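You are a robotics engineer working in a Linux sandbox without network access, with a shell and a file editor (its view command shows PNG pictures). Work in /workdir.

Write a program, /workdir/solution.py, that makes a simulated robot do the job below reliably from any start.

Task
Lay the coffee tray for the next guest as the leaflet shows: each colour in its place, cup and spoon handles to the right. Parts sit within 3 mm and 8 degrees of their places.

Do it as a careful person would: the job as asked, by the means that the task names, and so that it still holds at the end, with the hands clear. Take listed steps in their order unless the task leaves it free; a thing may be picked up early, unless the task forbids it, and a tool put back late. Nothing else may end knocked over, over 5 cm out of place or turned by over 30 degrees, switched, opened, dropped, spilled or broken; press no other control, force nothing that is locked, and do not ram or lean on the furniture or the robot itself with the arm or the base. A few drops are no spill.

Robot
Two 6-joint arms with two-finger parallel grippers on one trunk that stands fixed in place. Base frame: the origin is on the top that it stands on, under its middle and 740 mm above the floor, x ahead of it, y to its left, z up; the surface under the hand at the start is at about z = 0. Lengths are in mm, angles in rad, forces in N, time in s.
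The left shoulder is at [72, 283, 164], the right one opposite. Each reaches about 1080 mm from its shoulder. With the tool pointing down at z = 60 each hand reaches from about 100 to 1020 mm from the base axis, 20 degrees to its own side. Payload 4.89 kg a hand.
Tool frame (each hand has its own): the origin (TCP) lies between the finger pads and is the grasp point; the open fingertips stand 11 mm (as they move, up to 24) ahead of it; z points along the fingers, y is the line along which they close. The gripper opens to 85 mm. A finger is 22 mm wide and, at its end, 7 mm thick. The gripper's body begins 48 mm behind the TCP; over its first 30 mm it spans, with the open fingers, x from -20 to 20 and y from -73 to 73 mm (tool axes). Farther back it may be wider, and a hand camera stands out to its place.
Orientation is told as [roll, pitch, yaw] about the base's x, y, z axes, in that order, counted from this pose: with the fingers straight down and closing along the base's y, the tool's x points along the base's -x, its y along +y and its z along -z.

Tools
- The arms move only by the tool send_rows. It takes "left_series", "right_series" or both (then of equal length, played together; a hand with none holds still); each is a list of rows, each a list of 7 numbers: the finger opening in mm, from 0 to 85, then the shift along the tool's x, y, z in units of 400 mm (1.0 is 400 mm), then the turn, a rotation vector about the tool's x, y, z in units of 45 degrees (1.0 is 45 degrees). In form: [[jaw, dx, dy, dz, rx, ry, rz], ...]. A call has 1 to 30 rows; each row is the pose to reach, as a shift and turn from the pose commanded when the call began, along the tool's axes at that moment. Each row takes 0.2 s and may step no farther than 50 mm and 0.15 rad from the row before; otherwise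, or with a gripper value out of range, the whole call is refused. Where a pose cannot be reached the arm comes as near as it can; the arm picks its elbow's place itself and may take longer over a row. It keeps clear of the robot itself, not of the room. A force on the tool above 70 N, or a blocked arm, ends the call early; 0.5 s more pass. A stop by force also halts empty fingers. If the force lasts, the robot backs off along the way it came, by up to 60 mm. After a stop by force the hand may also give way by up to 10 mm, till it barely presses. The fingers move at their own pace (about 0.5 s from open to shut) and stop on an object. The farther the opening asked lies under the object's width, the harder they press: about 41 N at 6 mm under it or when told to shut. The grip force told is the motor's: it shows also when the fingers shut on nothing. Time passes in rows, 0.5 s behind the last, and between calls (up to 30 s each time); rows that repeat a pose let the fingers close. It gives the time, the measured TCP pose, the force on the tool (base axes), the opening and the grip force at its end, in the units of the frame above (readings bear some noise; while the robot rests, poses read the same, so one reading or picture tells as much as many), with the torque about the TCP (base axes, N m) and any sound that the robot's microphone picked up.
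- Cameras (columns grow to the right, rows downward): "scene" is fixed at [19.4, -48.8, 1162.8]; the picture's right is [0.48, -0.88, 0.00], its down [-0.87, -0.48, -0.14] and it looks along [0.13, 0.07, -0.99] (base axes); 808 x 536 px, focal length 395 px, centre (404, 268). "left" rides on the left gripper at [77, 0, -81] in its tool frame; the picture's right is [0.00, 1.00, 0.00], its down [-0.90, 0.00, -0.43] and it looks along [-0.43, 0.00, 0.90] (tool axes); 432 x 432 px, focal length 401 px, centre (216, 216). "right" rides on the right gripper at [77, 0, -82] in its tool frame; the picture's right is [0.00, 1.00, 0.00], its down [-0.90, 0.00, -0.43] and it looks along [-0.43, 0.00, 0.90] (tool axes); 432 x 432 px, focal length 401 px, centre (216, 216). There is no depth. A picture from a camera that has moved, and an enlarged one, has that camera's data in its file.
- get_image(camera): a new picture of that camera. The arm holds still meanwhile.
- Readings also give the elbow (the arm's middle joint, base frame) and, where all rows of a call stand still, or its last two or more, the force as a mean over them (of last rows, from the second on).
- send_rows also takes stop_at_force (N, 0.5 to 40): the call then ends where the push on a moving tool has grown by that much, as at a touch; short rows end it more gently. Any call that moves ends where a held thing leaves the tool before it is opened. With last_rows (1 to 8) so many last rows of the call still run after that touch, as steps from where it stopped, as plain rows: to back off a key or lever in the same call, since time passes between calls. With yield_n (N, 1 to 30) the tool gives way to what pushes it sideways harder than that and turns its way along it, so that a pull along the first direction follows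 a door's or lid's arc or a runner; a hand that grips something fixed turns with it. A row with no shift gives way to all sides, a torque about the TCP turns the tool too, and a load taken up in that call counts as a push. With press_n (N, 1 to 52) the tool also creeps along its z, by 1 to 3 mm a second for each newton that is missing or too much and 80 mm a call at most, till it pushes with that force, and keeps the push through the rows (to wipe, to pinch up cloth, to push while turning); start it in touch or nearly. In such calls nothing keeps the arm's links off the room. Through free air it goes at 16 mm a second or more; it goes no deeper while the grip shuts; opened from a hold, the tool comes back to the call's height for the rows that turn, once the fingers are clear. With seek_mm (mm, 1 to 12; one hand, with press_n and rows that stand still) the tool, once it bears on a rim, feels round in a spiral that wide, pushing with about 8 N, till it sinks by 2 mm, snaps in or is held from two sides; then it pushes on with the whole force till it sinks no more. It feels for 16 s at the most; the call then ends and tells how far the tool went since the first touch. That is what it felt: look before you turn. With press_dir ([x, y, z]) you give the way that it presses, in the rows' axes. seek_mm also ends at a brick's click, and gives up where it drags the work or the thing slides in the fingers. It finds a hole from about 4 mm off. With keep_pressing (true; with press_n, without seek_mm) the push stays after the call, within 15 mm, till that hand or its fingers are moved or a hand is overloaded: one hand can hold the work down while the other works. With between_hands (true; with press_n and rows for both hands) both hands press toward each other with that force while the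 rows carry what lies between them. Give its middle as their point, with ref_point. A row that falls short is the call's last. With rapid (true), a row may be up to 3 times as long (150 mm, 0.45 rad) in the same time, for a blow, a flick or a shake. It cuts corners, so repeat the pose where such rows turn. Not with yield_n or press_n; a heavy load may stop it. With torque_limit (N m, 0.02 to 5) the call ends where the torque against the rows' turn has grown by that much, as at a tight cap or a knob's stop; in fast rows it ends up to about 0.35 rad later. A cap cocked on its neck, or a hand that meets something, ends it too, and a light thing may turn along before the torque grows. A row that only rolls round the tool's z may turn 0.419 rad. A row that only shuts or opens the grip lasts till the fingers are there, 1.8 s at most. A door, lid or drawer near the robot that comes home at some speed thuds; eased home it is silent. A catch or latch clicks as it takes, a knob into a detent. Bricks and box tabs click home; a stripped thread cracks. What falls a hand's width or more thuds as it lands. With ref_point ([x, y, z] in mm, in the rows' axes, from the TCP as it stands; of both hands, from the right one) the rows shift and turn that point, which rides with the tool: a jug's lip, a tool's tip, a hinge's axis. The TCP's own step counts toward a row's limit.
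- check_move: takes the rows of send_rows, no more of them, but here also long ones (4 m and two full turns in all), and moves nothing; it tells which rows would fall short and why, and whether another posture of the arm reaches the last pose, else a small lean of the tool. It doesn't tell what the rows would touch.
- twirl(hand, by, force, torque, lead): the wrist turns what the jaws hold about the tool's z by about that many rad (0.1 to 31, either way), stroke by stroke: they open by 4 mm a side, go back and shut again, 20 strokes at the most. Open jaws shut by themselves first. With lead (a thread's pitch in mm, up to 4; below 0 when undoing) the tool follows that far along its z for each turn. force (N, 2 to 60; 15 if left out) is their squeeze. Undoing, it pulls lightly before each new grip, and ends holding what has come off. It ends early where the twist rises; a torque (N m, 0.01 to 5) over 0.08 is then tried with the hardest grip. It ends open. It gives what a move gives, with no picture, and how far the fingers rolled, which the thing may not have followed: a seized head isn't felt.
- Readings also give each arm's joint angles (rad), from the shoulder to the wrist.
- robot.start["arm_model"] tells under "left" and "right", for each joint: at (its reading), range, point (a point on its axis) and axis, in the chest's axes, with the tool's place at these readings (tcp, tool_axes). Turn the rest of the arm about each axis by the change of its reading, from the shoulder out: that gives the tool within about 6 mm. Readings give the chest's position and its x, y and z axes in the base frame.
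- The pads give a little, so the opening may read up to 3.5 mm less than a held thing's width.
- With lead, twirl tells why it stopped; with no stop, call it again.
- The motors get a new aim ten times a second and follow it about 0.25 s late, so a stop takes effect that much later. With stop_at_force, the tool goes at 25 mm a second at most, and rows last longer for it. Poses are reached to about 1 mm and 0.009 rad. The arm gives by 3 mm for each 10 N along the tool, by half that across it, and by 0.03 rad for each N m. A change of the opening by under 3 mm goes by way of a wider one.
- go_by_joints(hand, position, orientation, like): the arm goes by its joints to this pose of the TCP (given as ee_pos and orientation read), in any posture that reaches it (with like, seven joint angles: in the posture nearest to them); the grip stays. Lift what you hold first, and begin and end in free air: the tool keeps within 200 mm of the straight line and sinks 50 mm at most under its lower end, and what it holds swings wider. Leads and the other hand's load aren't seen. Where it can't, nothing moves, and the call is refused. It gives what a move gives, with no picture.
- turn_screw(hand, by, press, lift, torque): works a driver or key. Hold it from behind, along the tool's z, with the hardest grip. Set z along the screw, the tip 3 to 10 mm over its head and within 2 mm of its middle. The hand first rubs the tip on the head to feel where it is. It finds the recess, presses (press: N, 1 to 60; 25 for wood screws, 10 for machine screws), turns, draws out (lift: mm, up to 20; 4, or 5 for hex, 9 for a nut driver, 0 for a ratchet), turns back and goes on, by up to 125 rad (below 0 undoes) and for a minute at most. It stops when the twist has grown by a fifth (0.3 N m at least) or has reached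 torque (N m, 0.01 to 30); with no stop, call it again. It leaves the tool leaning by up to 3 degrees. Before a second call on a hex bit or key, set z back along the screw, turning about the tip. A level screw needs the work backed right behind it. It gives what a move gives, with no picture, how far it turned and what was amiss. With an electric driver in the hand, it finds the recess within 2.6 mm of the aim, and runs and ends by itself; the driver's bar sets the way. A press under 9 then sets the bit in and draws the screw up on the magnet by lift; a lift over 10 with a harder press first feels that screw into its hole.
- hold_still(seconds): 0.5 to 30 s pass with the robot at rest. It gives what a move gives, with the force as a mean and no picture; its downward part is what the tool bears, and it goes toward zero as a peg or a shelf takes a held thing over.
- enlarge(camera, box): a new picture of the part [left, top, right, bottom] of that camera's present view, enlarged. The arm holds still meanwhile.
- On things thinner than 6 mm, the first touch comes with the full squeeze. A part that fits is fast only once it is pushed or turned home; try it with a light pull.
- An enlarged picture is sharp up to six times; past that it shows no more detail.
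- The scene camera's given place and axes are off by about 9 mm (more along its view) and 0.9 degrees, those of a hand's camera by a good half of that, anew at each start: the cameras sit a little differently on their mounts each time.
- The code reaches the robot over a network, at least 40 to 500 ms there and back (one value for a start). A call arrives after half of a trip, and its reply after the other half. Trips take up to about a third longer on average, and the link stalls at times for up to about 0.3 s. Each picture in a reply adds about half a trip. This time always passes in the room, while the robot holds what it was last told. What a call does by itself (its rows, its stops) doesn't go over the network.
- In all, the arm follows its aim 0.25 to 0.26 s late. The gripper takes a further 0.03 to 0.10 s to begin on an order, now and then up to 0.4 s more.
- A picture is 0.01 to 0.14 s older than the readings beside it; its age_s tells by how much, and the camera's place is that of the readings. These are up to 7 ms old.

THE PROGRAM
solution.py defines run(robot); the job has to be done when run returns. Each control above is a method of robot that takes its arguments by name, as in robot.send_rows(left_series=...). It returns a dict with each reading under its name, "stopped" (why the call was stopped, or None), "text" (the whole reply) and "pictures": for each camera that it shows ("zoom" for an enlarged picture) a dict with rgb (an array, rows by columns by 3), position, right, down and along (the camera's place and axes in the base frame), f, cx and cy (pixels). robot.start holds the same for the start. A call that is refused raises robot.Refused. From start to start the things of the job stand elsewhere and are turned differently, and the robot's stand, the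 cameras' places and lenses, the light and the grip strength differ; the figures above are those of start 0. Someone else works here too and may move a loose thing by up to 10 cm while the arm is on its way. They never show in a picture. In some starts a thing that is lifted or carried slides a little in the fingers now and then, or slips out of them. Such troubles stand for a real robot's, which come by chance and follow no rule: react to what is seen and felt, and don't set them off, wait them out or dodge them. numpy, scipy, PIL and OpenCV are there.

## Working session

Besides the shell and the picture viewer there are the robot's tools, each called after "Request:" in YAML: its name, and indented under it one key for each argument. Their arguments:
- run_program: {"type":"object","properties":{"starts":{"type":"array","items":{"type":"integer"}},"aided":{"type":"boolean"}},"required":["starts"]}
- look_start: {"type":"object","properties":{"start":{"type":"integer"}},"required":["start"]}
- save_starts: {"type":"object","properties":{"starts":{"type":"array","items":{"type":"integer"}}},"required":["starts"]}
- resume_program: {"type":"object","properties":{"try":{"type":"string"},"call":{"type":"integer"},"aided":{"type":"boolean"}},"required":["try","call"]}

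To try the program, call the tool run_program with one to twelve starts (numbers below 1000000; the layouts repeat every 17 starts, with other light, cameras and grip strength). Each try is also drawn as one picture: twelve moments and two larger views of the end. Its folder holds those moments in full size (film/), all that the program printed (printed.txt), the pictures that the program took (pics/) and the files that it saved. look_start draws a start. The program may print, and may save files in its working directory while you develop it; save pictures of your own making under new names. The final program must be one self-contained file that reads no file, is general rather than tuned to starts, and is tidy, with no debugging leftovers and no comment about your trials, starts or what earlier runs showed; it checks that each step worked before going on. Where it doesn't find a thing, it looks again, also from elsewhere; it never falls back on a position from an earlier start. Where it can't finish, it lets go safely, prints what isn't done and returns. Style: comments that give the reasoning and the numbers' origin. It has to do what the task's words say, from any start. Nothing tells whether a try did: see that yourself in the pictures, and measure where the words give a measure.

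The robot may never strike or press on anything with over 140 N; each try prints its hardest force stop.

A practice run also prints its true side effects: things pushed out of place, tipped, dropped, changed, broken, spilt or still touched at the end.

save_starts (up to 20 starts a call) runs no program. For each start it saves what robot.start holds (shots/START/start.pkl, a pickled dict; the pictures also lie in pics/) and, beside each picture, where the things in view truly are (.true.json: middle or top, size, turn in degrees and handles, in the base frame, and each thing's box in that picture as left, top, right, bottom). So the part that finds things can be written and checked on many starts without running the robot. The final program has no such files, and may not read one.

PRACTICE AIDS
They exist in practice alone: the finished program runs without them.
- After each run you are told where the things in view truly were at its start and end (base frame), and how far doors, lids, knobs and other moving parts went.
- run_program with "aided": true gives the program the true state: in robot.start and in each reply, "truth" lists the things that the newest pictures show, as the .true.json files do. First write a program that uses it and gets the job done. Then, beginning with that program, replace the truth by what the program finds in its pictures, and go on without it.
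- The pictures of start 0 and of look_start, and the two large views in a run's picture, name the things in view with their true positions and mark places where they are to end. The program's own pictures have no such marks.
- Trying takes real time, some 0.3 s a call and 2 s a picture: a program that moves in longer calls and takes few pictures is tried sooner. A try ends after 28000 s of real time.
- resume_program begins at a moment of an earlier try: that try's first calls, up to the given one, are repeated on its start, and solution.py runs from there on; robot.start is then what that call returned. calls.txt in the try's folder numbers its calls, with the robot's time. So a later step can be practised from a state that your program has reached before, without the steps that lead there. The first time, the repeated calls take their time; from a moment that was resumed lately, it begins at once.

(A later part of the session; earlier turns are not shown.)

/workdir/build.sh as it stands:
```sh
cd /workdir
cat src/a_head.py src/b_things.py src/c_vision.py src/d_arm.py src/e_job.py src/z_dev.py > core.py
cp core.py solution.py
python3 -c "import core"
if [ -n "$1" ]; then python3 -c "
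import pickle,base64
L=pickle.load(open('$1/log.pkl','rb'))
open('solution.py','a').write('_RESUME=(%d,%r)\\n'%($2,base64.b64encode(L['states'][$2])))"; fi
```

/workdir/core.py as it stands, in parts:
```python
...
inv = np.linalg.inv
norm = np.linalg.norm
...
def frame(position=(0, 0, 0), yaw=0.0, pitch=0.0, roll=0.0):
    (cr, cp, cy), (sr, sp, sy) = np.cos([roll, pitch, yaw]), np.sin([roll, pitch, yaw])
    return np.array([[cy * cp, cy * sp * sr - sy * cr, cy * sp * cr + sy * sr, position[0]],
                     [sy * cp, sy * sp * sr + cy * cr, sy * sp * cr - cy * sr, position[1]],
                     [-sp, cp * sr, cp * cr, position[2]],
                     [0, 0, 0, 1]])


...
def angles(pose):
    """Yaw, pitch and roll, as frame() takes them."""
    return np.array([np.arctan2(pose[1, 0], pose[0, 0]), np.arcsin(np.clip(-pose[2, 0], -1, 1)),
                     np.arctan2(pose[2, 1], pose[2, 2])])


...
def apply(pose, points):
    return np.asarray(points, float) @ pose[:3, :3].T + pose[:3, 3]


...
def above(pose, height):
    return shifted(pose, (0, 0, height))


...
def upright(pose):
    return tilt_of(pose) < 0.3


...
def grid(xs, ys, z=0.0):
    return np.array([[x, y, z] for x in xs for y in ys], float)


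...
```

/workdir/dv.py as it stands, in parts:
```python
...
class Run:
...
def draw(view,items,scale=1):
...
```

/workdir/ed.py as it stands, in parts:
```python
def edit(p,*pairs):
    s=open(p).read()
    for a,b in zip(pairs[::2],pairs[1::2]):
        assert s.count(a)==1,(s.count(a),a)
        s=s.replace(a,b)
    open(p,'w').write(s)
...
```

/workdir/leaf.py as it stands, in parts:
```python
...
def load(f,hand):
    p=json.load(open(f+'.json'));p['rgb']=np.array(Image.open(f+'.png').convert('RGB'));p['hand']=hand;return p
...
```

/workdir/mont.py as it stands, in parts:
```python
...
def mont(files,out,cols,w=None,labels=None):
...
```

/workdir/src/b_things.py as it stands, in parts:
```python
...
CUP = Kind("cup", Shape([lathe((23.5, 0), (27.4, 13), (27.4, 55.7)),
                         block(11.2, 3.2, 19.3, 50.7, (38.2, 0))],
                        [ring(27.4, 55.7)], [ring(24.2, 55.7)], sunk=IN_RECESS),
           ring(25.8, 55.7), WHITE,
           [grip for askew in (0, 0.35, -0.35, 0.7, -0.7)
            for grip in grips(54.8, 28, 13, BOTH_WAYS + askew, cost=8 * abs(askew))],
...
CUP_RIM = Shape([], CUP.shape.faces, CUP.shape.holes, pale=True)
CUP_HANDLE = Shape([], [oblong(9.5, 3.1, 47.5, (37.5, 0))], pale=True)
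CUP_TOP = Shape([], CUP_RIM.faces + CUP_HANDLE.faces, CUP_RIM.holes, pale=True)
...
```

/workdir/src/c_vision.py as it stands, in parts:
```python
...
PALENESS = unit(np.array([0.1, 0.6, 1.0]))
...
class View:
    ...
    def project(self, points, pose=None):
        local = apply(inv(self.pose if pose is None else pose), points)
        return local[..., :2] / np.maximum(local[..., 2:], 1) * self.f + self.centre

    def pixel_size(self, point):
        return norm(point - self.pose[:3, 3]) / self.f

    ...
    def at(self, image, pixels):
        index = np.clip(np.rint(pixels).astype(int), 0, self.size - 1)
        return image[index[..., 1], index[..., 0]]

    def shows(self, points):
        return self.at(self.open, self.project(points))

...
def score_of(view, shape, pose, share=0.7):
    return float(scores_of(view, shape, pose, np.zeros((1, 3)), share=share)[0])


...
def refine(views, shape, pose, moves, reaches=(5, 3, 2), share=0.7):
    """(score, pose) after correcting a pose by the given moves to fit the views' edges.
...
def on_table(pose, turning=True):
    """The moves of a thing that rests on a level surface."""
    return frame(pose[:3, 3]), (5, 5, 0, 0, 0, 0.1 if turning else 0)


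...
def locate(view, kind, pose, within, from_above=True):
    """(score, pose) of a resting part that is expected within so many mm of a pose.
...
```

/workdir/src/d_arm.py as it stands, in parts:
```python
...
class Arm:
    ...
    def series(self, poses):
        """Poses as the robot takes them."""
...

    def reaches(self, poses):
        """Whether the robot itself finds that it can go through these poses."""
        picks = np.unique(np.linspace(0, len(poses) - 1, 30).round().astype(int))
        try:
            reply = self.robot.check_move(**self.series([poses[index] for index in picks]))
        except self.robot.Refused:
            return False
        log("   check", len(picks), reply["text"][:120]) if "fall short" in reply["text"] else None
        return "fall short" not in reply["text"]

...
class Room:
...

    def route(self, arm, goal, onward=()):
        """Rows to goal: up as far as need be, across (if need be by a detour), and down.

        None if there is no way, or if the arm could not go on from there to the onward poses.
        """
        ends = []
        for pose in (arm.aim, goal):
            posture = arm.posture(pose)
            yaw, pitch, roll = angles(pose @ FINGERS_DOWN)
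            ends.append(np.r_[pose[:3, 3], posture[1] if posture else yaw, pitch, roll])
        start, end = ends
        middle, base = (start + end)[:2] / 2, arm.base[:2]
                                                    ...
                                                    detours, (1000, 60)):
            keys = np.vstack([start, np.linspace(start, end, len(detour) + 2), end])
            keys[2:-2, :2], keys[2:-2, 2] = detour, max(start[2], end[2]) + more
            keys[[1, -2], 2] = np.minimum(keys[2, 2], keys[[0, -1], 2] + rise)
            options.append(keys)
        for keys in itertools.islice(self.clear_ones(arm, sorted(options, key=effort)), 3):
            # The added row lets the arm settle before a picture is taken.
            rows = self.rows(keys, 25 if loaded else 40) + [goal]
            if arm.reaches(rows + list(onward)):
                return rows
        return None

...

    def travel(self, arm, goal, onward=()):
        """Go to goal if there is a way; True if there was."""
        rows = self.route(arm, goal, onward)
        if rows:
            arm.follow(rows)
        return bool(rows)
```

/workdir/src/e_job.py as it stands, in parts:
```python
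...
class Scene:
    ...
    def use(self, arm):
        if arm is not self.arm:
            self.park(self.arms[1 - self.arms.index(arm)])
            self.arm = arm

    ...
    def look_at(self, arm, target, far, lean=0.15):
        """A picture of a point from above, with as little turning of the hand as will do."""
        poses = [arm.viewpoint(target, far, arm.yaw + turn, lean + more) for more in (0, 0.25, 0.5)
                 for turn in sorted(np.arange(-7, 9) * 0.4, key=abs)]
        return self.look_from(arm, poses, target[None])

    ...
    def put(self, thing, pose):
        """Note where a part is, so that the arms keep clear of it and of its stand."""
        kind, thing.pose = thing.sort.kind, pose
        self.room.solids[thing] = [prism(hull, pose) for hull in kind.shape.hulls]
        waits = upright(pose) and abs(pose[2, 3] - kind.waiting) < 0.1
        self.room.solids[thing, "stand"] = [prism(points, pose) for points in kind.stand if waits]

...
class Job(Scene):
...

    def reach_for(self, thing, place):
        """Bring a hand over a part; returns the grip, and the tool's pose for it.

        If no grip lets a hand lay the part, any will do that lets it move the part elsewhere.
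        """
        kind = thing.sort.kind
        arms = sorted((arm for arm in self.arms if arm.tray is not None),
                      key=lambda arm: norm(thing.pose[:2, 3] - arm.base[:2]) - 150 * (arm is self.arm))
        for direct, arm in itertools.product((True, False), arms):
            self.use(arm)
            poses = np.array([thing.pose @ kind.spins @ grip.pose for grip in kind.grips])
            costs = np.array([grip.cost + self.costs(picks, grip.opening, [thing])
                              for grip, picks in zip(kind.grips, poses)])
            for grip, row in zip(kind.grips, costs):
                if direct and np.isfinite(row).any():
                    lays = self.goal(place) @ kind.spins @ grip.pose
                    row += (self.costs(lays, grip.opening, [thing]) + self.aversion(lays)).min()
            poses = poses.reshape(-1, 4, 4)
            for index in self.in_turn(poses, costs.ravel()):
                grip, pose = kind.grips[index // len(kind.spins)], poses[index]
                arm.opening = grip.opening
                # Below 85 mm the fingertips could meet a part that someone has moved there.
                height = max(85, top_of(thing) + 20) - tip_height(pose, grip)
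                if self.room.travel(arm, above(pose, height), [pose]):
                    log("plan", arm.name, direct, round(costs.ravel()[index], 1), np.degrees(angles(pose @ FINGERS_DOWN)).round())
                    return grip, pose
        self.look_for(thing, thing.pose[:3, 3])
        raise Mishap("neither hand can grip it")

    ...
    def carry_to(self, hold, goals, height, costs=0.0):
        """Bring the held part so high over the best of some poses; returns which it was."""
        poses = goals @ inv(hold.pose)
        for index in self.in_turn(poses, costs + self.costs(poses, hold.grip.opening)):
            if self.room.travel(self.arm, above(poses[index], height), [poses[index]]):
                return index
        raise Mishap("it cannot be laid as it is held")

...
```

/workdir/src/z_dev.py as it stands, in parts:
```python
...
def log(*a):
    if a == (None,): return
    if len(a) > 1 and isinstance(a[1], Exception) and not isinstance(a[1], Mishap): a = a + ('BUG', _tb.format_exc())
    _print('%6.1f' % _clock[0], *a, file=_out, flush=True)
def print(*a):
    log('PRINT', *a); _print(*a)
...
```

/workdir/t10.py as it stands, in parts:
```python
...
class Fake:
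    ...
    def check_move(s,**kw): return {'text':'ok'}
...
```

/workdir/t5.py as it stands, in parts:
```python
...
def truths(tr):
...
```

View /workdir/runs/023_start13/film.png

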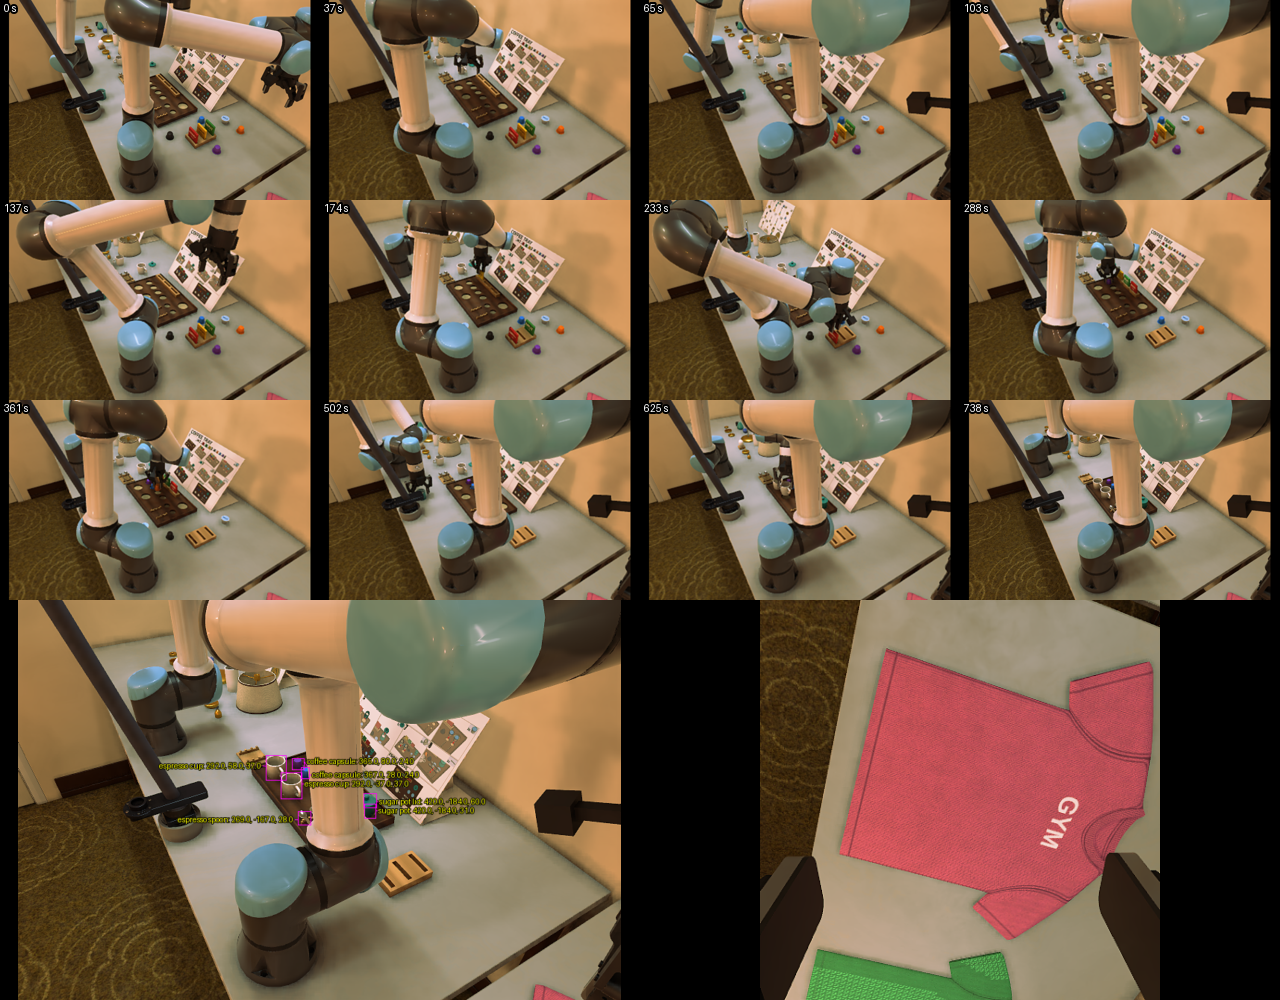

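```bash
cd /workdir && cat mont.py; grep -n -A12 "== cup 2" runs/023_start12/dev.txt | cut -c1-170; grep -E "(seen|zoom|gone) [0-9]+ cup" runs/023_start12/dev.txt; grep -A22 "== review" runs/023_start13/dev.txt | cut -c1-110
```

```text
import sys
from PIL import Image, ImageDraw
def mont(files,out,cols,w=None,labels=None):
    ims=[Image.open(f).convert('RGB') if isinstance(f,str) else Image.fromarray(f) for f in files]
    if w: ims=[i.resize((w,int(i.height*w/i.width)),Image.LANCZOS) for i in ims]
    W=max(i.width for i in ims);H=max(i.height for i in ims)
    rows=(len(ims)+cols-1)//cols
    m=Image.new('RGB',(W*cols,H*rows))
    for k,i in enumerate(ims):
        m.paste(i,((k%cols)*W,(k//cols)*H))
        if labels: ImageDraw.Draw(m).text(((k%cols)*W+3,(k//cols)*H+3),str(labels[k]),fill=(255,255,0))
    m.save(out)
if __name__=='__main__':
    mont(sys.argv[4:],sys.argv[1],int(sys.argv[2]),int(sys.argv[3]) or None,[f.split('/')[-1] for f in sys.argv[4:]])
183: 591.6 == cup 2
184- 591.6    checkpoint 311
185- 603.4 plan left True 7.5 [-179.   -8.    0.]
186- 605.1   close 66 0.7 0.31 [243.56 361.54   0.  ] [-0.18 -0.17] -158.5 
187- 611.1   grip 54.0 [ 0.39 -0.63  0.84]
188- 642.4      in hand 0.51 [ 0.4 -0.3 -0.6] -0.0 | 0.56 [ 0.2 -0.6 -0.5] -0.3 |
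189- 642.4   held 67 0.51 [-0.09  0.48  0.62] [-0. -0. -0.] 54.0 
190- 642.4   tray 0.83 [0.33 0.16] -0.0
191- 648.8   over [ 0.28 -0.26 11.69] [ 0.11 -0.1  11.58]
192- 651.7   down True [ 0.48 -0.36 -1.01]
193- 657.0   tray 0.99 [ 0.04 -0.15] 0.02
194- 657.0   laid cup 2 68 0.95 0.78 [0.26 0.02] -53.8 
195- 659.4   tray 0.96 [ 0.08 -0.01] 0.04
  89.2    seen 15 cup 0.79 [433.34 207.97]
  89.2    zoom 17 cup 0.65 [243.75 361.71] []
  89.2    seen 15 cup 0.65 [243.75 361.71]
 707.0 == review
 707.0    checkpoint 363
 710.8   tray 0.99 [ 0.02 -0.32] 0.18
 710.8   laid tea packet 1 72 0.93 0.91 [0.87 0.03] -0.5 
 710.8   laid tea packet 2 72 0.8 0.73 [0.27 0.3 ] -0.1 
 710.8   laid tea packet 3 72 0.56 0.53 [-0.44  2.23] 0.4 
 713.7   tray 0.93 [ 0.07 -0.07] 0.17
 713.7   laid tea packet 3 73 0.91 0.9 [-0.05  0.06] -0.3 
 713.7   laid capsule 1 73 0.0 0.0 [0. 0.] -0.0 
 716.6   tray 0.99 [ 0.17 -0.33] 0.15
 716.6   laid capsule 1 74 0.93 0.9 [-0.23 -0.57] -0.0 
 716.6   laid capsule 2 74 0.96 0.93 [1.02 0.47] -0.0 
 716.6   laid capsule 3 74 0.94 0.64 [ 0.41 -0.37] -0.0 
 716.6   laid capsule 4 74 0.0 0.0 [0. 0.] -0.0 
 719.4   tray 0.99 [0.39 0.04] 0.15
 719.4   laid capsule 4 75 0.89 0.89 [1.6  0.68] -0.0 
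 719.4   laid milk pot 1 75 0.99 0.93 [1.57 0.42] -0.0 
 719.4   laid milk pot 2 75 0.82 0.74 [-0.07  0.26] -0.0 
 719.4   laid lid 75 0.0 0.0 [0. 0.] -0.0 
 722.4   tray 0.99 [ 0.09 -0.04] 0.23
 722.4   laid lid 76 0.93 0.84 [-0.88 -0.47] -0.0 
 722.4   laid cup 1 76 0.0 0.0 [0. 0.] -0.0 
 725.7   tray 0.99 [ 0.54 -0.22] 0.18
```

```bash
cd /workdir && cat > t52.py <<'EOF'
from dv import *
r=Run('runs/023_start12')
ims=[]
p=frame((243.75,361.71,0),np.radians(-158.5))
for i in (15,17,66,68):
    V=r.V(i)
    q=p if i<67 else frame((294.6,-24.6,9.5),np.radians(-144))
    im=draw(V,[(CUP_TOP,q,'')],2)
    c=(V.project(apply(q,CUP.middle))*2).astype(int);h=int(150/V.pixel_size(q[:3,3]))
    x0,y0=np.clip(c-h,0,None);ims.append(cv2.resize(im[y0:y0+2*h,x0:x0+2*h],(400,400)))
    if i<67:
        s=[(score_of(V,CUP_HANDLE,q@frame(yaw=a)),np.degrees(a)-158.5) for a in np.radians(np.arange(-180,180,2))]
        print(i,[(round(a,2),b) for a,b in sorted(s)[::-1][:8]], 'true', [round(a,2) for a,b in s if -216<b<-208])
mont(ims,'v/m.png',4)
EOF
python3 t52.py
```

```text
   0.0 PRINT 15 [(0.19, np.float64(-154.5)), (0.19, np.float64(-136.5)), (0.19, np.float64(-138.5)), (0.18, np.float64(-156.5)), (0.18, np.float64(-152.5)), (0.18, np.float64(-158.5)), (0.17, np.float64(-144.5)), (0.17, np.float64(-140.5))] true [0.0, 0.0, 0.0, 0.0]
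15 [(0.19, np.float64(-154.5)), (0.19, np.float64(-136.5)), (0.19, np.float64(-138.5)), (0.18, np.float64(-156.5)), (0.18, np.float64(-152.5)), (0.18, np.float64(-158.5)), (0.17, np.float64(-144.5)), (0.17, np.float64(-140.5))] true [0.0, 0.0, 0.0, 0.0]
   0.0 PRINT 17 [(0.2, np.float64(-158.5)), (0.19, np.float64(-160.5)), (0.19, np.float64(-164.5)), (0.18, np.float64(-162.5)), (0.16, np.float64(-156.5)), (0.14, np.float64(-166.5)), (0.13, np.float64(-154.5)), (0.12, np.float64(-136.5))] true [0.0, 0.0, 0.0, 0.0]
17 [(0.2, np.float64(-158.5)), (0.19, np.float64(-160.5)), (0.19, np.float64(-164.5)), (0.18, np.float64(-162.5)), (0.16, np.float64(-156.5)), (0.14, np.float64(-166.5)), (0.13, np.float64(-154.5)), (0.12, np.float64(-136.5))] true [0.0, 0.0, 0.0, 0.0]
   0.0 PRINT 66 [(0.15, np.float64(-212.5)), (0.15, np.float64(-210.5)), (0.11, np.float64(-92.5)), (0.1, np.float64(-90.5)), (0.09, np.float64(-208.5)), (0.08, np.float64(-94.5)), (0.08, np.float64(-214.5)), (0.07, np.float64(-276.5))] true [0.08, 0.15, 0.15, 0.09]
66 [(0.15, np.float64(-212.5)), (0.15, np.float64(-210.5)), (0.11, np.float64(-92.5)), (0.1, np.float64(-90.5)), (0.09, np.float64(-208.5)), (0.08, np.float64(-94.5)), (0.08, np.float64(-214.5)), (0.07, np.float64(-276.5))] true [0.08, 0.15, 0.15, 0.09]
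```

View /workdir/v/m.png

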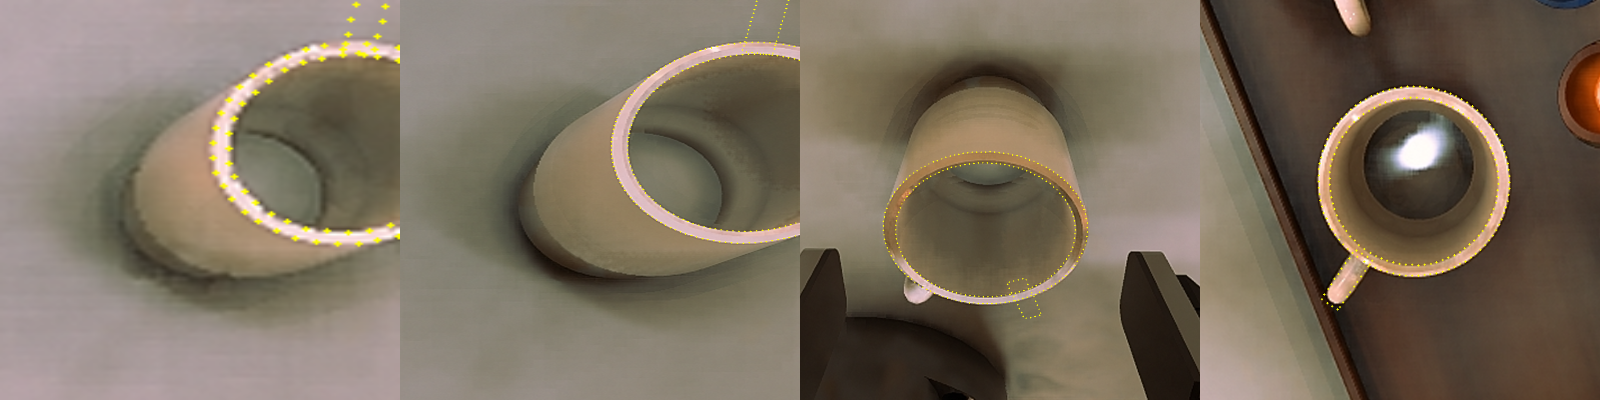

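```bash
cd /workdir && sed -n '/== capsule 4/,/== milk pot 1/p' runs/023_start14/dev.txt | cut -c1-260; python3 - <<'EOF'
import pickle,numpy as np
L=pickle.load(open('/workdir/runs/023_start14/log.pkl','rb'))
for n,k,kw,r in L['calls']:
    if 200<=n<=206:
        s=kw.get('right_series') or kw.get('left_series') or []
        print(n,k,len(s),np.round(s[-1],3) if s else '',r.get('right_ee_pos'),r.get('right_orientation'),r['text'][:200] if k=='check_move' else '')
EOF
```

```text
 356.8 == capsule 4
 356.8    checkpoint 191
 362.0 plan right True 5.3 [120.  22.   0.]
 364.9   close 47 0.0 0.0 [  40.82 -266.04    0.  ] [0. 0.] -90.0 
 364.9 MISHAP! it is not where it was seen
 370.4    zoom 49 capsule 0.58 [  80.23 -307.48] []
 370.4    seen 48 capsule 0.58 [  80.23 -307.48]
 370.4 MISHAP it is not where it was seen
 386.8 plan right True 13.2 [60. 60.  0.]
 388.7    call 204 SAYS ["right hand out of reach, approached as far as the arm can: row 6 (row 6: the arm would meet the robot's body; short by 6.0 mm and 0.0 rad)"]
 388.7 MISHAP! the right hand fell short of its goal
 391.7    check 30 right hand would fall short: row 29, 30 (row 29: the arm would meet the robot's body; short by 4.0 mm and 0.017 rad; no 
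 391.7    check 30 right hand would fall short: row 29, 30 (row 29: the arm would meet the robot's body; short by 3.0 mm and 0.017 rad; no 
 391.7    check 30 right hand would fall short: row 29, 30 (row 29: the arm would meet the robot's body; short by 4.0 mm and 0.017 rad; no 
 409.3    seen 50 capsule 0.9 [  80.02 -307.6 ]
 409.3 MISHAP the right hand fell short of its goal
 409.3    check 30 right hand would fall short: row 30 (row 30: the arm would meet the robot's body; short by 62.0 mm and 0.0 rad; no clear
 409.3    check 30 right hand would fall short: row 7, 8, 9, 10, 11, 12, 13, 14, 15, 16, 17, 18, 19, 20, 21, 30 (row 7: the arm would meet 
 409.3    check 30 right hand would fall short: row 30 (row 30: the arm would meet the robot's body; short by 62.0 mm and 0.0 rad; no clear
 431.8 plan right True 13.1 [90. 60.  0.]
 434.5   close 51 0.89 0.84 [  80.06 -307.61    0.  ] [ 0.04 -0.  ] -90.0 
 439.8   grip 28.1 [-0.21  0.25  0.17]
 457.8      in hand 0.78 [ 0.1 -0.4  0.2] -0.0 | 0.79 [ 0.  -0.9 -1.2] -0.1 |
 457.8   held 52 0.78 [ 0.39 -0.12  0.29] [-0. -0. -0.] 28.1 
 457.8   tray 0.96 [ 0.54 -0.46] 0.0
 461.6   over [ 0.04  0.26 10.6 ] [ 0.01  0.1  11.15]
 464.3   down True [-0.36  0.16 -0.4 ]
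 470.2   tray 0.92 [ 0.25 -0.08] -0.0
 470.2   laid capsule 4 53 0.92 0.9 [-0.57 -0.03] -0.0 
 470.2 == milk pot 1
200 get_image 0  None None 
201 enlarge 0  None None 
202 check_move 17 [ 4.200e+01 -3.200e-02 -6.500e-02  5.230e-01 -8.550e-01  8.650e-01
  1.071e+00] None None every row is in reach
203 send_rows 17 [ 4.200e+01  2.200e-02 -6.500e-02  3.460e-01 -8.550e-01  8.650e-01
  1.071e+00] [87.4, -295.3, 106.5] [0.004, 1.049, 1.047] 
204 send_rows 10 [ 4.20e+01 -1.05e-01  0.00e+00  6.10e-02  6.00e-03 -2.00e-03 -0.00e+00] [86.9, -295.9, 82.8] [0.004, 1.049, 1.047] 
205 send_rows 2 [42.  0.  0.  0.  0.  0.  0.] [86.9, -295.8, 82.8] [0.004, 1.047, 1.047] 
206 send_rows 6 [42.     0.13   0.    -0.075  0.    -0.     0.   ] [87.6, -296.3, 143.4] [0.004, 1.047, 1.047] 
```

```bash
cd /workdir && cat > x6.py <<'EOF'
from ed import *
edit('src/d_arm.py',
'''    def reaches(self, poses):
        """Whether the robot itself finds that it can go through these poses."""
        picks = np.unique(np.linspace(0, len(poses) - 1, 30).round().astype(int))
        try:
            reply = self.robot.check_move(**self.series([poses[index] for index in picks]))
''','''    def reaches(self, poses, drop):
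        """Whether the robot itself finds that it can go through these poses, and so far down."""
        down = [above(poses[-1], -depth) for depth in np.linspace(0, drop, 7)[1:] if drop]
        picks = np.unique(np.linspace(0, len(poses) - 1, 30 - len(down)).round().astype(int))
        try:
            reply = self.robot.check_move(**self.series([poses[index] for index in picks] + down))
''',
'''    def route(self, arm, goal, onward=()):''','''    def route(self, arm, goal, drop):''',
'''        None if there is no way, or if the arm could not go on from there to the onward poses.''',
'''        None if there is no way, or if the arm could not go on down from there by `drop`.''',
'''arm.reaches(rows + list(onward))''','''arm.reaches(rows, drop)''',
'''    def travel(self, arm, goal, onward=()):
        """Go to goal if there is a way; True if there was."""
        rows = self.route(arm, goal, onward)
''','''    def travel(self, arm, goal, height=0.0):
        """Go to so high over goal if there is a way there and on down; True if there was."""
        rows = self.route(arm, above(goal, height), height)
''')
edit('src/e_job.py',
'''self.room.travel(arm, above(pose, height), [pose])''','''self.room.travel(arm, pose, height)''',
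'''self.room.travel(self.arm, above(poses[index], height), [poses[index]])''','''self.room.travel(self.arm, poses[index], height)''',
'''        for direct, arm in itertools.product((True, False), arms):
''','''        if kind is CUP and upright(thing.pose):
            self.use(arms[0])
            self.find_handle(thing)
        for direct, arm in itertools.product((True, False), arms):
''',
'''    def reach_for(self, thing, place):''','''    def find_handle(self, thing):
        """Look at a cup from above, as a view from afar may not have shown its handle."""
        view = self.look_at(self.arm, apply(thing.pose, CUP.middle), 260)
        score, pose = locate(view, CUP, thing.pose, 10) if view else (0, None)
        log("  handle", view and view.index, round(score, 2), view and round(score_of(view, CUP_HANDLE, pose), 2), view and np.degrees(angles(inv(thing.pose) @ pose)[0]).round(1))
        if score > 0.45:
            self.put(thing, pose)

    def reach_for(self, thing, place):''')
EOF
python3 x6.py && grep -n "travel\|route(" src/[de]_*.py t10.py | grep -v e_job0; sh build.sh
```

```text
src/d_arm.py:300:    def route(self, arm, goal, drop):
src/d_arm.py:380:    def travel(self, arm, goal, height=0.0):
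src/d_arm.py:382:        rows = self.route(arm, above(goal, height), height)
src/e_job.py:64:            if distance(arm.pose, pose) < 20 or self.room.travel(arm, pose):
src/e_job.py:83:                if self.room.travel(arm, pose):
src/e_job.py:532:                if self.room.travel(arm, pose, height):
src/e_job.py:584:            if self.room.travel(self.arm, poses[index], height):
```

Request:
run_program:
  starts: [16,17,27,32]

```text
start 16: the program ran to its end; ended at 760 s after 397 calls; force stops 0; side effects: none; picture: runs/024_start16/film.png
truly, at the start (base frame, mm): tea packet middle [378.0, -340.0, 38.0], turned -90.0 degrees; tea packet middle [423.0, -340.0, 38.0], turned -90.0 degrees; tea packet middle [333.0, -340.0, 38.0], turned -90.0 degrees; coffee capsule middle [528.0, -348.0, 15.0], turned 94.0 degrees; coffee capsule middle [244.0, -258.0, 15.0], turned 38.0 degrees; milk pot middle [236.0, -429.0, 14.0], turned 97.0 degrees; milk pot middle [391.0, -471.0, 14.0], turned -93.0 degrees; sugar pot middle [161.0, 155.0, 22.0], turned 85.0 degrees; sugar pot lid middle [528.0, 342.0, 14.0], turned -156.0 degrees; espresso cup middle [394.0, 253.0, 28.0], turned 86.0 degrees; espresso cup middle [392.0, 376.0, 28.0], turned -56.0 degrees; espresso spoon middle [257.0, 263.0, 15.0], turned -90.0 degrees; espresso spoon middle [293.0, 263.0, 15.0], turned -90.0 degrees; leaflet middle [592.0, 26.0, 133.0], turned -92.0 degrees; lamp shade middle [438.0, 575.0, 54.0], turned -90.0 degrees
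truly, at the end (base frame, mm): tea packet middle [439.0, 116.0, 52.0], turned -90.0 degrees; tea packet middle [438.0, 45.0, 52.0], turned -90.0 degrees; tea packet middle [437.0, -27.0, 52.0], turned -90.0 degrees; coffee capsule middle [368.0, 129.0, 24.0], turned 139.0 degrees; coffee capsule middle [367.0, -27.0, 24.0], turned -67.0 degrees; milk pot middle [353.0, -95.0, 23.0], turned 127.0 degrees; milk pot middle [353.0, -150.0, 23.0], turned -33.0 degrees; sugar pot middle [420.0, -137.0, 31.0], turned 99.0 degrees; sugar pot lid middle [420.0, -136.0, 60.0], turned 158.0 degrees; espresso cup middle [295.0, 13.0, 37.0], turned -89.0 degrees; espresso spoon middle [271.0, -117.0, 28.0], turned -90.0 degrees; espresso spoon middle [304.0, -117.0, 28.0], turned -90.0 degrees
The tray is laid.
real 1103 cpu 110 views 79

start 17: the program ran to its end; ended at 745 s after 431 calls; force stops 0; side effects: none; picture: runs/024_start17/film.png
truly, at the start (base frame, mm): tea packet middle [328.0, -240.0, 38.0], turned -90.0 degrees; tea packet middle [373.0, -240.0, 38.0], turned -90.0 degrees; tea packet middle [283.0, -240.0, 38.0], turned -90.0 degrees; coffee capsule middle [3.0, -271.0, 15.0], turned -12.0 degrees; coffee capsule middle [427.0, -285.0, 15.0], turned -105.0 degrees; coffee capsule middle [194.0, -186.0, 15.0], turned 5.0 degrees; milk pot middle [170.0, -253.0, 14.0], turned -43.0 degrees; milk pot middle [316.0, -344.0, 14.0], turned -136.0 degrees; sugar pot middle [3.0, 207.0, 22.0], turned -48.0 degrees; sugar pot lid middle [453.0, 467.0, 14.0], turned -20.0 degrees; espresso cup middle [400.0, 358.0, 28.0], turned -53.0 degrees; espresso cup middle [343.0, 495.0, 28.0], turned 109.0 degrees; espresso spoon middle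 [207.0, 363.0, 15.0], turned -90.0 degrees; espresso spoon middle [243.0, 363.0, 15.0], turned -90.0 degrees; leaflet middle [584.0, 119.0, 133.0], turned -90.0 degrees; coffee tray middle [306.0, 90.0, 19.0], turned -90.0 degrees
truly, at the end (base frame, mm): tea packet middle [389.0, 218.0, 52.0], turned -90.0 degrees; tea packet middle [387.0, 146.0, 52.0], turned -90.0 degrees; tea packet middle [388.0, 74.0, 52.0], turned -90.0 degrees; coffee capsule middle [319.0, 230.0, 24.0], turned -59.0 degrees; coffee capsule middle [318.0, 178.0, 24.0], turned -61.0 degrees; coffee capsule middle [319.0, 126.0, 24.0], turned 5.0 degrees; coffee capsule middle [318.0, 74.0, 24.0], turned 0.0 degrees; milk pot middle [304.0, -50.0, 23.0], turned -58.0 degrees; milk pot middle [303.0, 5.0, 23.0], turned -106.0 degrees; sugar pot middle [372.0, -35.0, 31.0], turned 8.0 degrees; sugar pot lid middle [373.0, -34.0, 60.0], turned -80.0 degrees; espresso cup middle [244.0, 209.0, 37.0], turned -90.0 degrees; espresso cup middle [244.0, 114.0, 37.0], turned -90.0 degrees; espresso spoon middle [221.0, -15.0, 28.0], turned -90.0 degrees; espresso spoon middle [254.0, -17.0, 28.0], turned -90.0 degrees; light bulb middle [228.0, 825.0, 36.0], turned -90.0 degrees
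The tray is laid.
real 1083 cpu 135 views 89

start 27: the program ran to its end; ended at 823 s after 413 calls; force stops 0; side effects: none; picture: runs/024_start27/film.png
truly, at the start (base frame, mm): tea packet middle [328.0, -340.0, 38.0], turned -90.0 degrees; tea packet middle [373.0, -340.0, 38.0], turned -90.0 degrees; tea packet middle [283.0, -340.0, 38.0], turned -90.0 degrees; coffee capsule middle [10.0, -213.0, 15.0], turned 18.0 degrees; coffee capsule middle [495.0, -373.0, 15.0], turned 106.0 degrees; coffee capsule middle [456.0, -456.0, 15.0], turned -152.0 degrees; coffee capsule middle [215.0, -394.0, 15.0], turned -17.0 degrees; milk pot middle [435.0, -247.0, 14.0], turned -14.0 degrees; milk pot middle [535.0, -282.0, 14.0], turned -84.0 degrees; sugar pot lid middle [570.0, 367.0, 14.0], turned -107.0 degrees; espresso cup middle [326.0, 233.0, 28.0], turned -88.0 degrees; espresso cup middle [325.0, 354.0, 28.0], turned -64.0 degrees; espresso spoon middle [207.0, 263.0, 15.0], turned -90.0 degrees; espresso spoon middle [243.0, 263.0, 15.0], turned -90.0 degrees; leaflet middle [551.0, 38.0, 133.0], turned -86.0 degrees; coffee tray middle [306.0, -10.0, 19.0], turned -90.0 degrees
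truly, at the end (base frame, mm): tea packet middle [387.0, 117.0, 52.0], turned -91.0 degrees; tea packet middle [388.0, 44.0, 52.0], turned -90.0 degrees; tea packet middle [387.0, -27.0, 52.0], turned -90.0 degrees; coffee capsule middle [319.0, 129.0, 24.0], turned -42.0 degrees; coffee capsule middle [318.0, 77.0, 24.0], turned 165.0 degrees; coffee capsule middle [317.0, 24.0, 24.0], turned -91.0 degrees; coffee capsule middle [316.0, -27.0, 24.0], turned 43.0 degrees; milk pot middle [302.0, -96.0, 23.0], turned 17.0 degrees; milk pot middle [302.0, -151.0, 23.0], turned -55.0 degrees; sugar pot middle [370.0, -136.0, 31.0], turned -140.0 degrees; sugar pot lid middle [370.0, -136.0, 60.0], turned -167.0 degrees; espresso cup middle [244.0, 13.0, 37.0], turned -90.0 degrees; espresso cup middle [244.0, 108.0, 37.0], turned -90.0 degrees; espresso spoon middle [253.0, -117.0, 28.0], turned -90.0 degrees; espresso spoon middle [220.0, -117.0, 28.0], turned -90.0 degrees
The tray is laid.
real 1173 cpu 115 views 83

start 32: the program ran to its end; ended at 718 s after 438 calls; force stops 0; side effects: none; picture: runs/024_start32/film.png
truly, at the start (base frame, mm): tea packet middle [278.0, -290.0, 38.0], turned -90.0 degrees; tea packet middle [323.0, -290.0, 38.0], turned -90.0 degrees; tea packet middle [233.0, -290.0, 38.0], turned -90.0 degrees; coffee capsule middle [462.0, -252.0, 15.0], turned 56.0 degrees; coffee capsule middle [161.0, -261.0, 15.0], turned -18.0 degrees; coffee capsule middle [377.0, -425.0, 15.0], turned -29.0 degrees; coffee capsule middle [401.0, -320.0, 15.0], turned -90.0 degrees; milk pot middle [71.0, -210.0, 14.0], turned -125.0 degrees; sugar pot middle [445.0, 381.0, 22.0], turned 163.0 degrees; sugar pot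 lid middle [42.0, 283.0, 14.0], turned 87.0 degrees; espresso cup middle [311.0, 304.0, 28.0], turned -114.0 degrees; espresso cup middle [203.0, 438.0, 28.0], turned 61.0 degrees; espresso spoon middle [157.0, 313.0, 15.0], turned -90.0 degrees; espresso spoon middle [193.0, 313.0, 15.0], turned -90.0 degrees; leaflet middle [508.0, 26.0, 133.0], turned -92.0 degrees; coffee tray middle [256.0, 40.0, 19.0], turned -90.0 degrees
truly, at the end (base frame, mm): tea packet middle [339.0, 167.0, 52.0], turned -90.0 degrees; tea packet middle [339.0, 94.0, 52.0], turned -90.0 degrees; tea packet middle [338.0, 21.0, 52.0], turned -91.0 degrees; coffee capsule middle [269.0, 179.0, 24.0], turned 101.0 degrees; coffee capsule middle [269.0, 126.0, 24.0], turned 11.0 degrees; coffee capsule middle [269.0, 74.0, 24.0], turned 30.0 degrees; coffee capsule middle [269.0, 23.0, 24.0], turned -43.0 degrees; milk pot middle [254.0, -47.0, 23.0], turned -170.0 degrees; milk pot middle [253.0, -102.0, 23.0], turned -49.0 degrees; sugar pot middle [322.0, -87.0, 31.0], turned 103.0 degrees; sugar pot lid middle [323.0, -87.0, 60.0], turned 132.0 degrees; espresso cup middle [196.0, 157.0, 37.0], turned -90.0 degrees; espresso cup middle [195.0, 63.0, 37.0], turned -90.0 degrees; espresso spoon middle [172.0, -67.0, 28.0], turned -90.0 degrees; espresso spoon middle [204.0, -68.0, 28.0], turned -90.0 degrees; light bulb middle [178.0, 775.0, 36.0], turned -90.0 degrees
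The tray is laid.
real 1093 cpu 133 views 108
```

```bash
cd /workdir; python3 sm.py 16 runs/024_start*; grep -h " handle " runs/024_start*/dev.txt; grep -h -E "TRAY MOVED| seek " runs/024_start{16,27,32}/dev.txt; ls runs/024_start16/pics | tail -5; head -5 runs/024_start16/calls.txt
```

```text
##### runs/024_start16 setup 123.0 end 759.8 seeks 5 refused 0
tea1| 179.9 laid tea packet 1 27 0.91 0.87 [ 0.78 -1.93] -0.1
tea3| 244.2 laid tea packet 3 33 0.9 0.3 [-0.39 0.37] 0.1
mil2| 467.8 tray 0.54 [-0.01 -0.16] -0.08
##### runs/024_start17 setup 132.5 end 745.2 seeks 1 refused 0
tea2| 171.2 close 33 0.93 0.89 [ 373.33 -239.7 5. ] [-6.84 -0.08] -89.9
cap1| 241.9 MISHAP! stopped in row 25 (right hand): the held thing left the tool
cap1| 246.9 lead 40 0.71 [220.28 107.38 23.3 ] 0
cap1| 265.6 examined 41 42 0.86 [222.13 110.12 18. ] [ 1. -0. 0.]
##### runs/024_start27 setup 131.8 end 822.7 seeks 5 refused 0
mil1| 451.2 close 46 0.0 0.0 [ 434.67 -246.59 0. ] [0. 0.] -90.0
mil1| 451.2 MISHAP! it is not where it was seen
mil1| 457.6 seen 47 milk pot 0.89 [ 482.22 -320.91]
cup1| 650.3 held 62 0.44 [ 0.06 -0.02 -0.37] [-0. 0. -0.] 53.2
cup1| 664.8 laid cup 1 63 0.89 0.68 [0.09 0.1 ] -57.8
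##### runs/024_start32 setup 168.8 end 718.2 seeks 2 refused 0
tea3| 273.2 TRAY MOVED [ 0.33 -1.75] -0.25
 569.4   handle 58 0.81 0.34 1.2
 612.1   handle 62 0.89 0.31 -1.6
 573.5   handle 67 0.91 0.31 -0.3
 606.4   handle 71 0.89 0.5 0.0
 630.1   handle 60 0.89 0.19 -0.3
 671.5   handle 65 0.91 0.4 -0.0
 554.0   handle 87 0.87 0.24 0.2
 593.9   handle 91 0.81 0.52 -1.2
 174.2   seek [ 0.89 -2.81 -0.12]
 179.9 TRAY MOVED [ 0.25 -0.41] -0.09
 239.0   seek [-0.71  0.01  0.59]
 276.3   seek [-0.3  -0.51 -0.47]
 282.3 TRAY MOVED [-0.11 -0.46] -0.07
 368.9   seek [-0.42 -0.82 -0.39]
 719.7   seek [-2.08 -1.34 -0.7 ]
 731.9 TRAY MOVED [-0.16 -0.41] -0.1
 217.9   seek [ 0.16 -1.95 -0.1 ]
 223.7 TRAY MOVED [-0.06 -0.7 ] -0.13
 256.8 TRAY MOVED [-0.16 -0.45] -0.06
 335.5   seek [ 0.34 -0.25 -0.35]
 388.6   seek [-1.15 -2.54 -0.32]
 394.6 TRAY MOVED [-0.24 -0.39] -0.01
 436.3   seek [-0.41  0.35 -0.63]
 577.6   seek [-0.8   0.66  0.14]
 796.2 TRAY MOVED [-0.34 -0.11] -0.11
 268.6   seek [ 0.36 -2.43 -0.04]
 273.2 TRAY MOVED [ 0.33 -1.75] -0.25
 423.1   seek [3.39 5.22 2.04]
433_left.png
436_left.json
436_left.png
439_left.json
439_left.png
1 1.7 s send_rows
2 3.5 s send_rows
3 3.8 s check_move
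4 8.5 s send_rows
5 8.8 s check_move
```

```bash
cd /workdir && grep -B9 -A5 "423.1   seek" runs/024_start32/dev.txt | cut -c1-200; grep -A16 "== cup 1" runs/024_start27/dev.txt | cut -c1-150; cat > t53.py <<'EOF'
from dv import *
ims=[];lab=[]
for d,i,c,z in (('024_start27',60,(326,233),0),('024_start27',63,(244,120),9.5),('024_start27',64,(244,120),9.5),('024_start32',87,(311,304),0),('024_start16',58,(394,253),0),('024_start16',62,(392,376),0),('024_start17',67,(400,358),0),('024_start32',91,(203,438),0)):
    r=Run('runs/'+d);V=r.V(i)
    s,q=locate(V,CUP,frame((*c,z)),20)
    im=draw(V,[(CUP_HANDLE,q,'')],2)
    c=(V.project(apply(q,(0,0,50)))*2).astype(int);h=int(120/V.pixel_size(q[:3,3]+(0,0,50)))
    x0,y0=np.clip(c-h,0,None);ims.append(cv2.resize(im[y0:y0+2*h,x0:x0+2*h],(360,360)));lab.append('%s %d %.2f'%(d[-2:],i,score_of(V,CUP_HANDLE,q)))
mont(ims,'v/m.png',4,labels=lab)
EOF
python3 t53.py
```

```text
 392.1   close 72 0.83 0.77 [ 399.94 -320.49    0.  ] [0.36 0.4 ] -90.0 
 396.2   grip 27.6 [ 0.12  0.13 -0.42]
 410.3      in hand 0.47 [-0.3 -0.  -0.3] 0.0 | 0.70 [ 1.   2.1 -2.1] -2.1 |
 410.3   held 73 0.7 [-2.29  0.22  2.1 ] [-0.  -2.1  0. ] 27.6 
 410.3   tray 0.7 [0.3 0.3] -0.24
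 413.0   over [-0.31 -0.78 12.54] [-0.12 -0.3  11.89]
 414.8   down True [-0.31  0.22  7.14]
 423.1    call 247 send_rows STOPPED stopped in row 3 (right hand): it sank and bears again, or is held from two sides; the commanded pose is now the measured one
 423.1    call 247 SAYS ['the right tool went since the first touch: [3.5, 5.1, -4.6]']
 423.1   seek [3.39 5.22 2.04]
 428.2   tray 0.9 [ 0.03 -0.16] -0.17
 428.2   laid capsule 4 74 0.88 0.85 [0.86 0.02] 0.0 
 428.2 == milk pot 1
 428.2    checkpoint 252
 432.4 plan right True 1.9 [90.  8.  0.]
 625.0 == cup 1
 625.0    checkpoint 299
 630.1   handle 60 0.89 0.19 -0.3
 633.9 plan left True 1.0 [-64.  -0.   0.]
 635.8   close 61 0.76 0.74 [319.73 364.15   0.  ] [-0.05  0.1 ] -63.9 
 642.6   grip 53.2 [0.24 0.97 0.35]
 650.3      in hand 0.44 [-0.   0.1  0.4] 0.0 | 0.58 [-0.  -1.2 -0.1] -0.7 |
 650.3   held 62 0.44 [ 0.06 -0.02 -0.37] [-0.  0. -0.] 53.2 
 650.3   tray 0.9 [-0.11 -0.38] -0.24
 656.2   over [ 0.75  0.77 12.37] [ 0.3   0.31 11.85]
 658.9   down True [-0.05  0.47  0.57]
 664.8   tray 1.0 [-0.25  0.14] -0.29
 664.8   laid cup 1 63 0.89 0.68 [0.09 0.1 ] -57.8 
 668.0   tray 0.95 [-0.28  0.13] -0.31
 668.0   laid cup 1 64 0.82 0.69 [0.   0.42] -0.1 
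 668.0 == cup 2
 668.0    checkpoint 324
```

View /workdir/v/m.png

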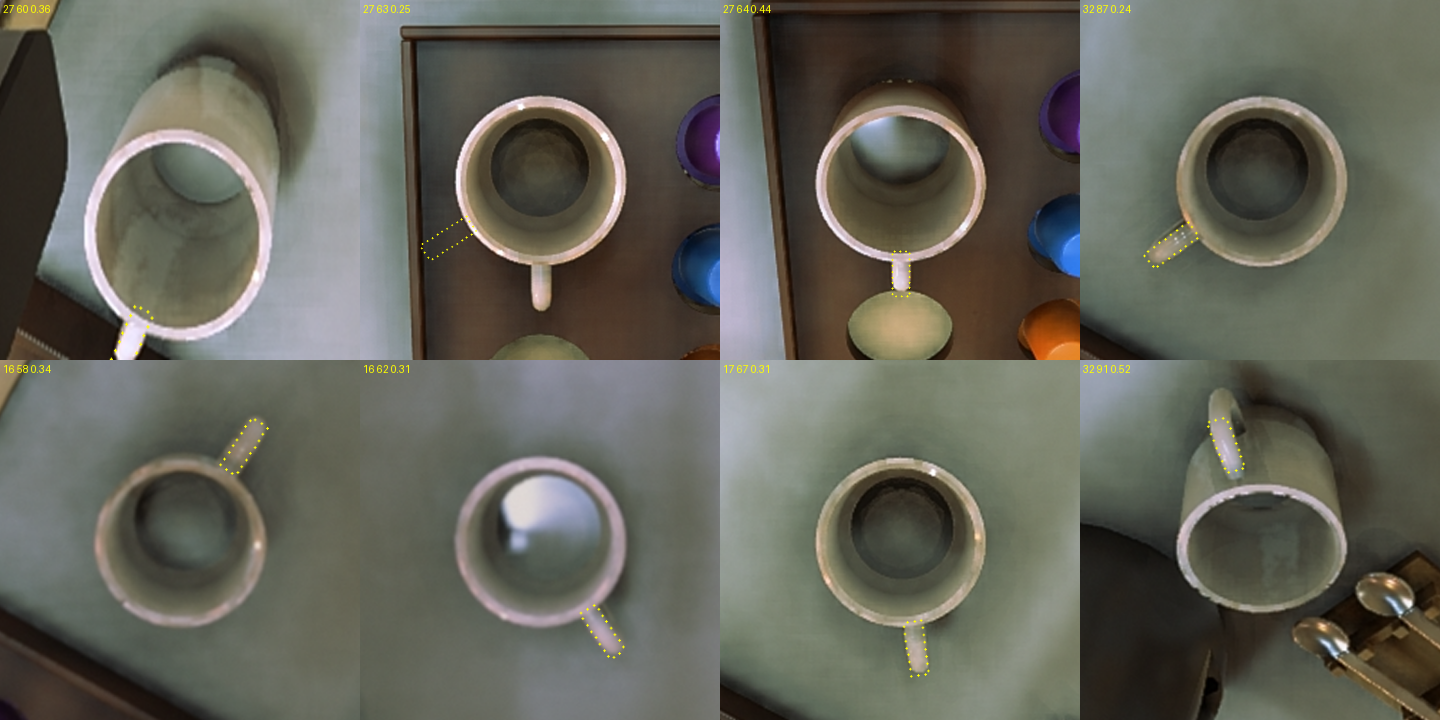

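```bash
cd /workdir && cat > t54.py <<'EOF'
from t5 import *
import builtins
P=builtins.print
def contrast(view,pose):
    strips=grid(np.arange(31,44),(-6,-4.5,-2,0,2,4.5,6),49)
    tones=(view.at(view.tones,view.project(apply(pose,strips)))@PALENESS).reshape(-1,7)
    shown=view.shows(apply(pose,strips)).reshape(-1,7).all(1)
    mid=tones[:,2:5].mean(1)
    return ((mid-np.maximum(tones[:,:2].mean(1),tones[:,5:].mean(1)))*shown).mean()
res=[]
for d in ['014_start2','014_start3','014_start4','014_start5','017_start1','017_start6','017_start7','017_start8','019_start9']:
    r=Run('runs/'+d)
    for i,v in enumerate(r.views):
        if not v['truth'] or v['tray'] is None or not({'inspect','survey','examine','look_for'}&set(v['caller'])): continue
        cups=[p for k,p in truths(v['truth']) if k is CUP]
        if not cups: continue
        V=r.V(i)
        for p in cups:
            if not V.shows(apply(p,CUP.points)).all(): continue
            p[2,3]=0 if p[2,3]<5 else 9.5
            q=refine([V],CUP_RIM,p,on_table(p,False),(3,2))[1]
            A=np.radians(np.arange(-180,180,2)+0.7);out=[]
            for f in (lambda x:score_of(V,CUP_HANDLE,x),lambda x:contrast(V,x)):
                s=np.array([f(q@frame(yaw=a)) for a in A]);k=s.argmax()
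                e=np.degrees(angles(inv(p)@refine([V],CUP_TOP,q@frame(yaw=A[k]),on_table(q),(3,2))[1])[0])
                out+=[np.degrees(A[k]),e,s[abs(A)<.1].max(),s[abs(A)>.25].max()]
            res.append([norm(V.pose[:3,3]-p[:3,3])]+out)
            if abs(out[1])>3.5 or abs(out[5])>3.5: P(d,i,np.round(res[-1],2))
R=np.array(res);P(len(R))
for near in (R[:,0]<330,R[:,0]>=330):
    x=R[near];P(len(x),'old bad',(abs(x[:,2])>4).sum(),'new bad',(abs(x[:,6])>4).sum(),'rms',[np.sqrt(np.mean(x[abs(x[:,k])<4,k]**2)).round(2) for k in(2,5,6)],'ratio q',np.quantile(x[:,4]/x[:,3],[.5,.9,1]),np.quantile(x[:,8]/x[:,7],[.5,.9,1]))
r=Run('runs/024_start32');V=r.V(73);cv2.imwrite('v/m.png',cv2.resize(V.rgb.astype(np.uint8)[...,::-1],None,fx=1.6,fy=1.6))
EOF
timeout 560 python3 t54.py
```

```text
014_start3 78 [237.81 -57.3  -59.37   0.16   0.16  -1.3   -0.01 116.99   3.07]
017_start7 72 [244.58 126.7  128.53   0.18   0.25   0.7    1.73  26.74   2.44]
017_start8 25 [493.6  -89.3  -89.     0.15   0.19  -1.3   -1.67  83.23   1.62]
017_start8 27 [493.6  -93.3  -91.96   0.16   0.2   -1.3   -1.48  81.52   1.36]
90
33 old bad 2 new bad 0 rms [np.float64(0.53), np.float64(1.12), np.float64(0.59)] ratio q [0.46 0.66 1.38] [0.01 0.04 0.12]
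57 old bad 2 new bad 0 rms [np.float64(0.9), np.float64(1.18), np.float64(0.9)] ratio q [0.43 0.67 1.29] [0.06 0.3  0.53]
```

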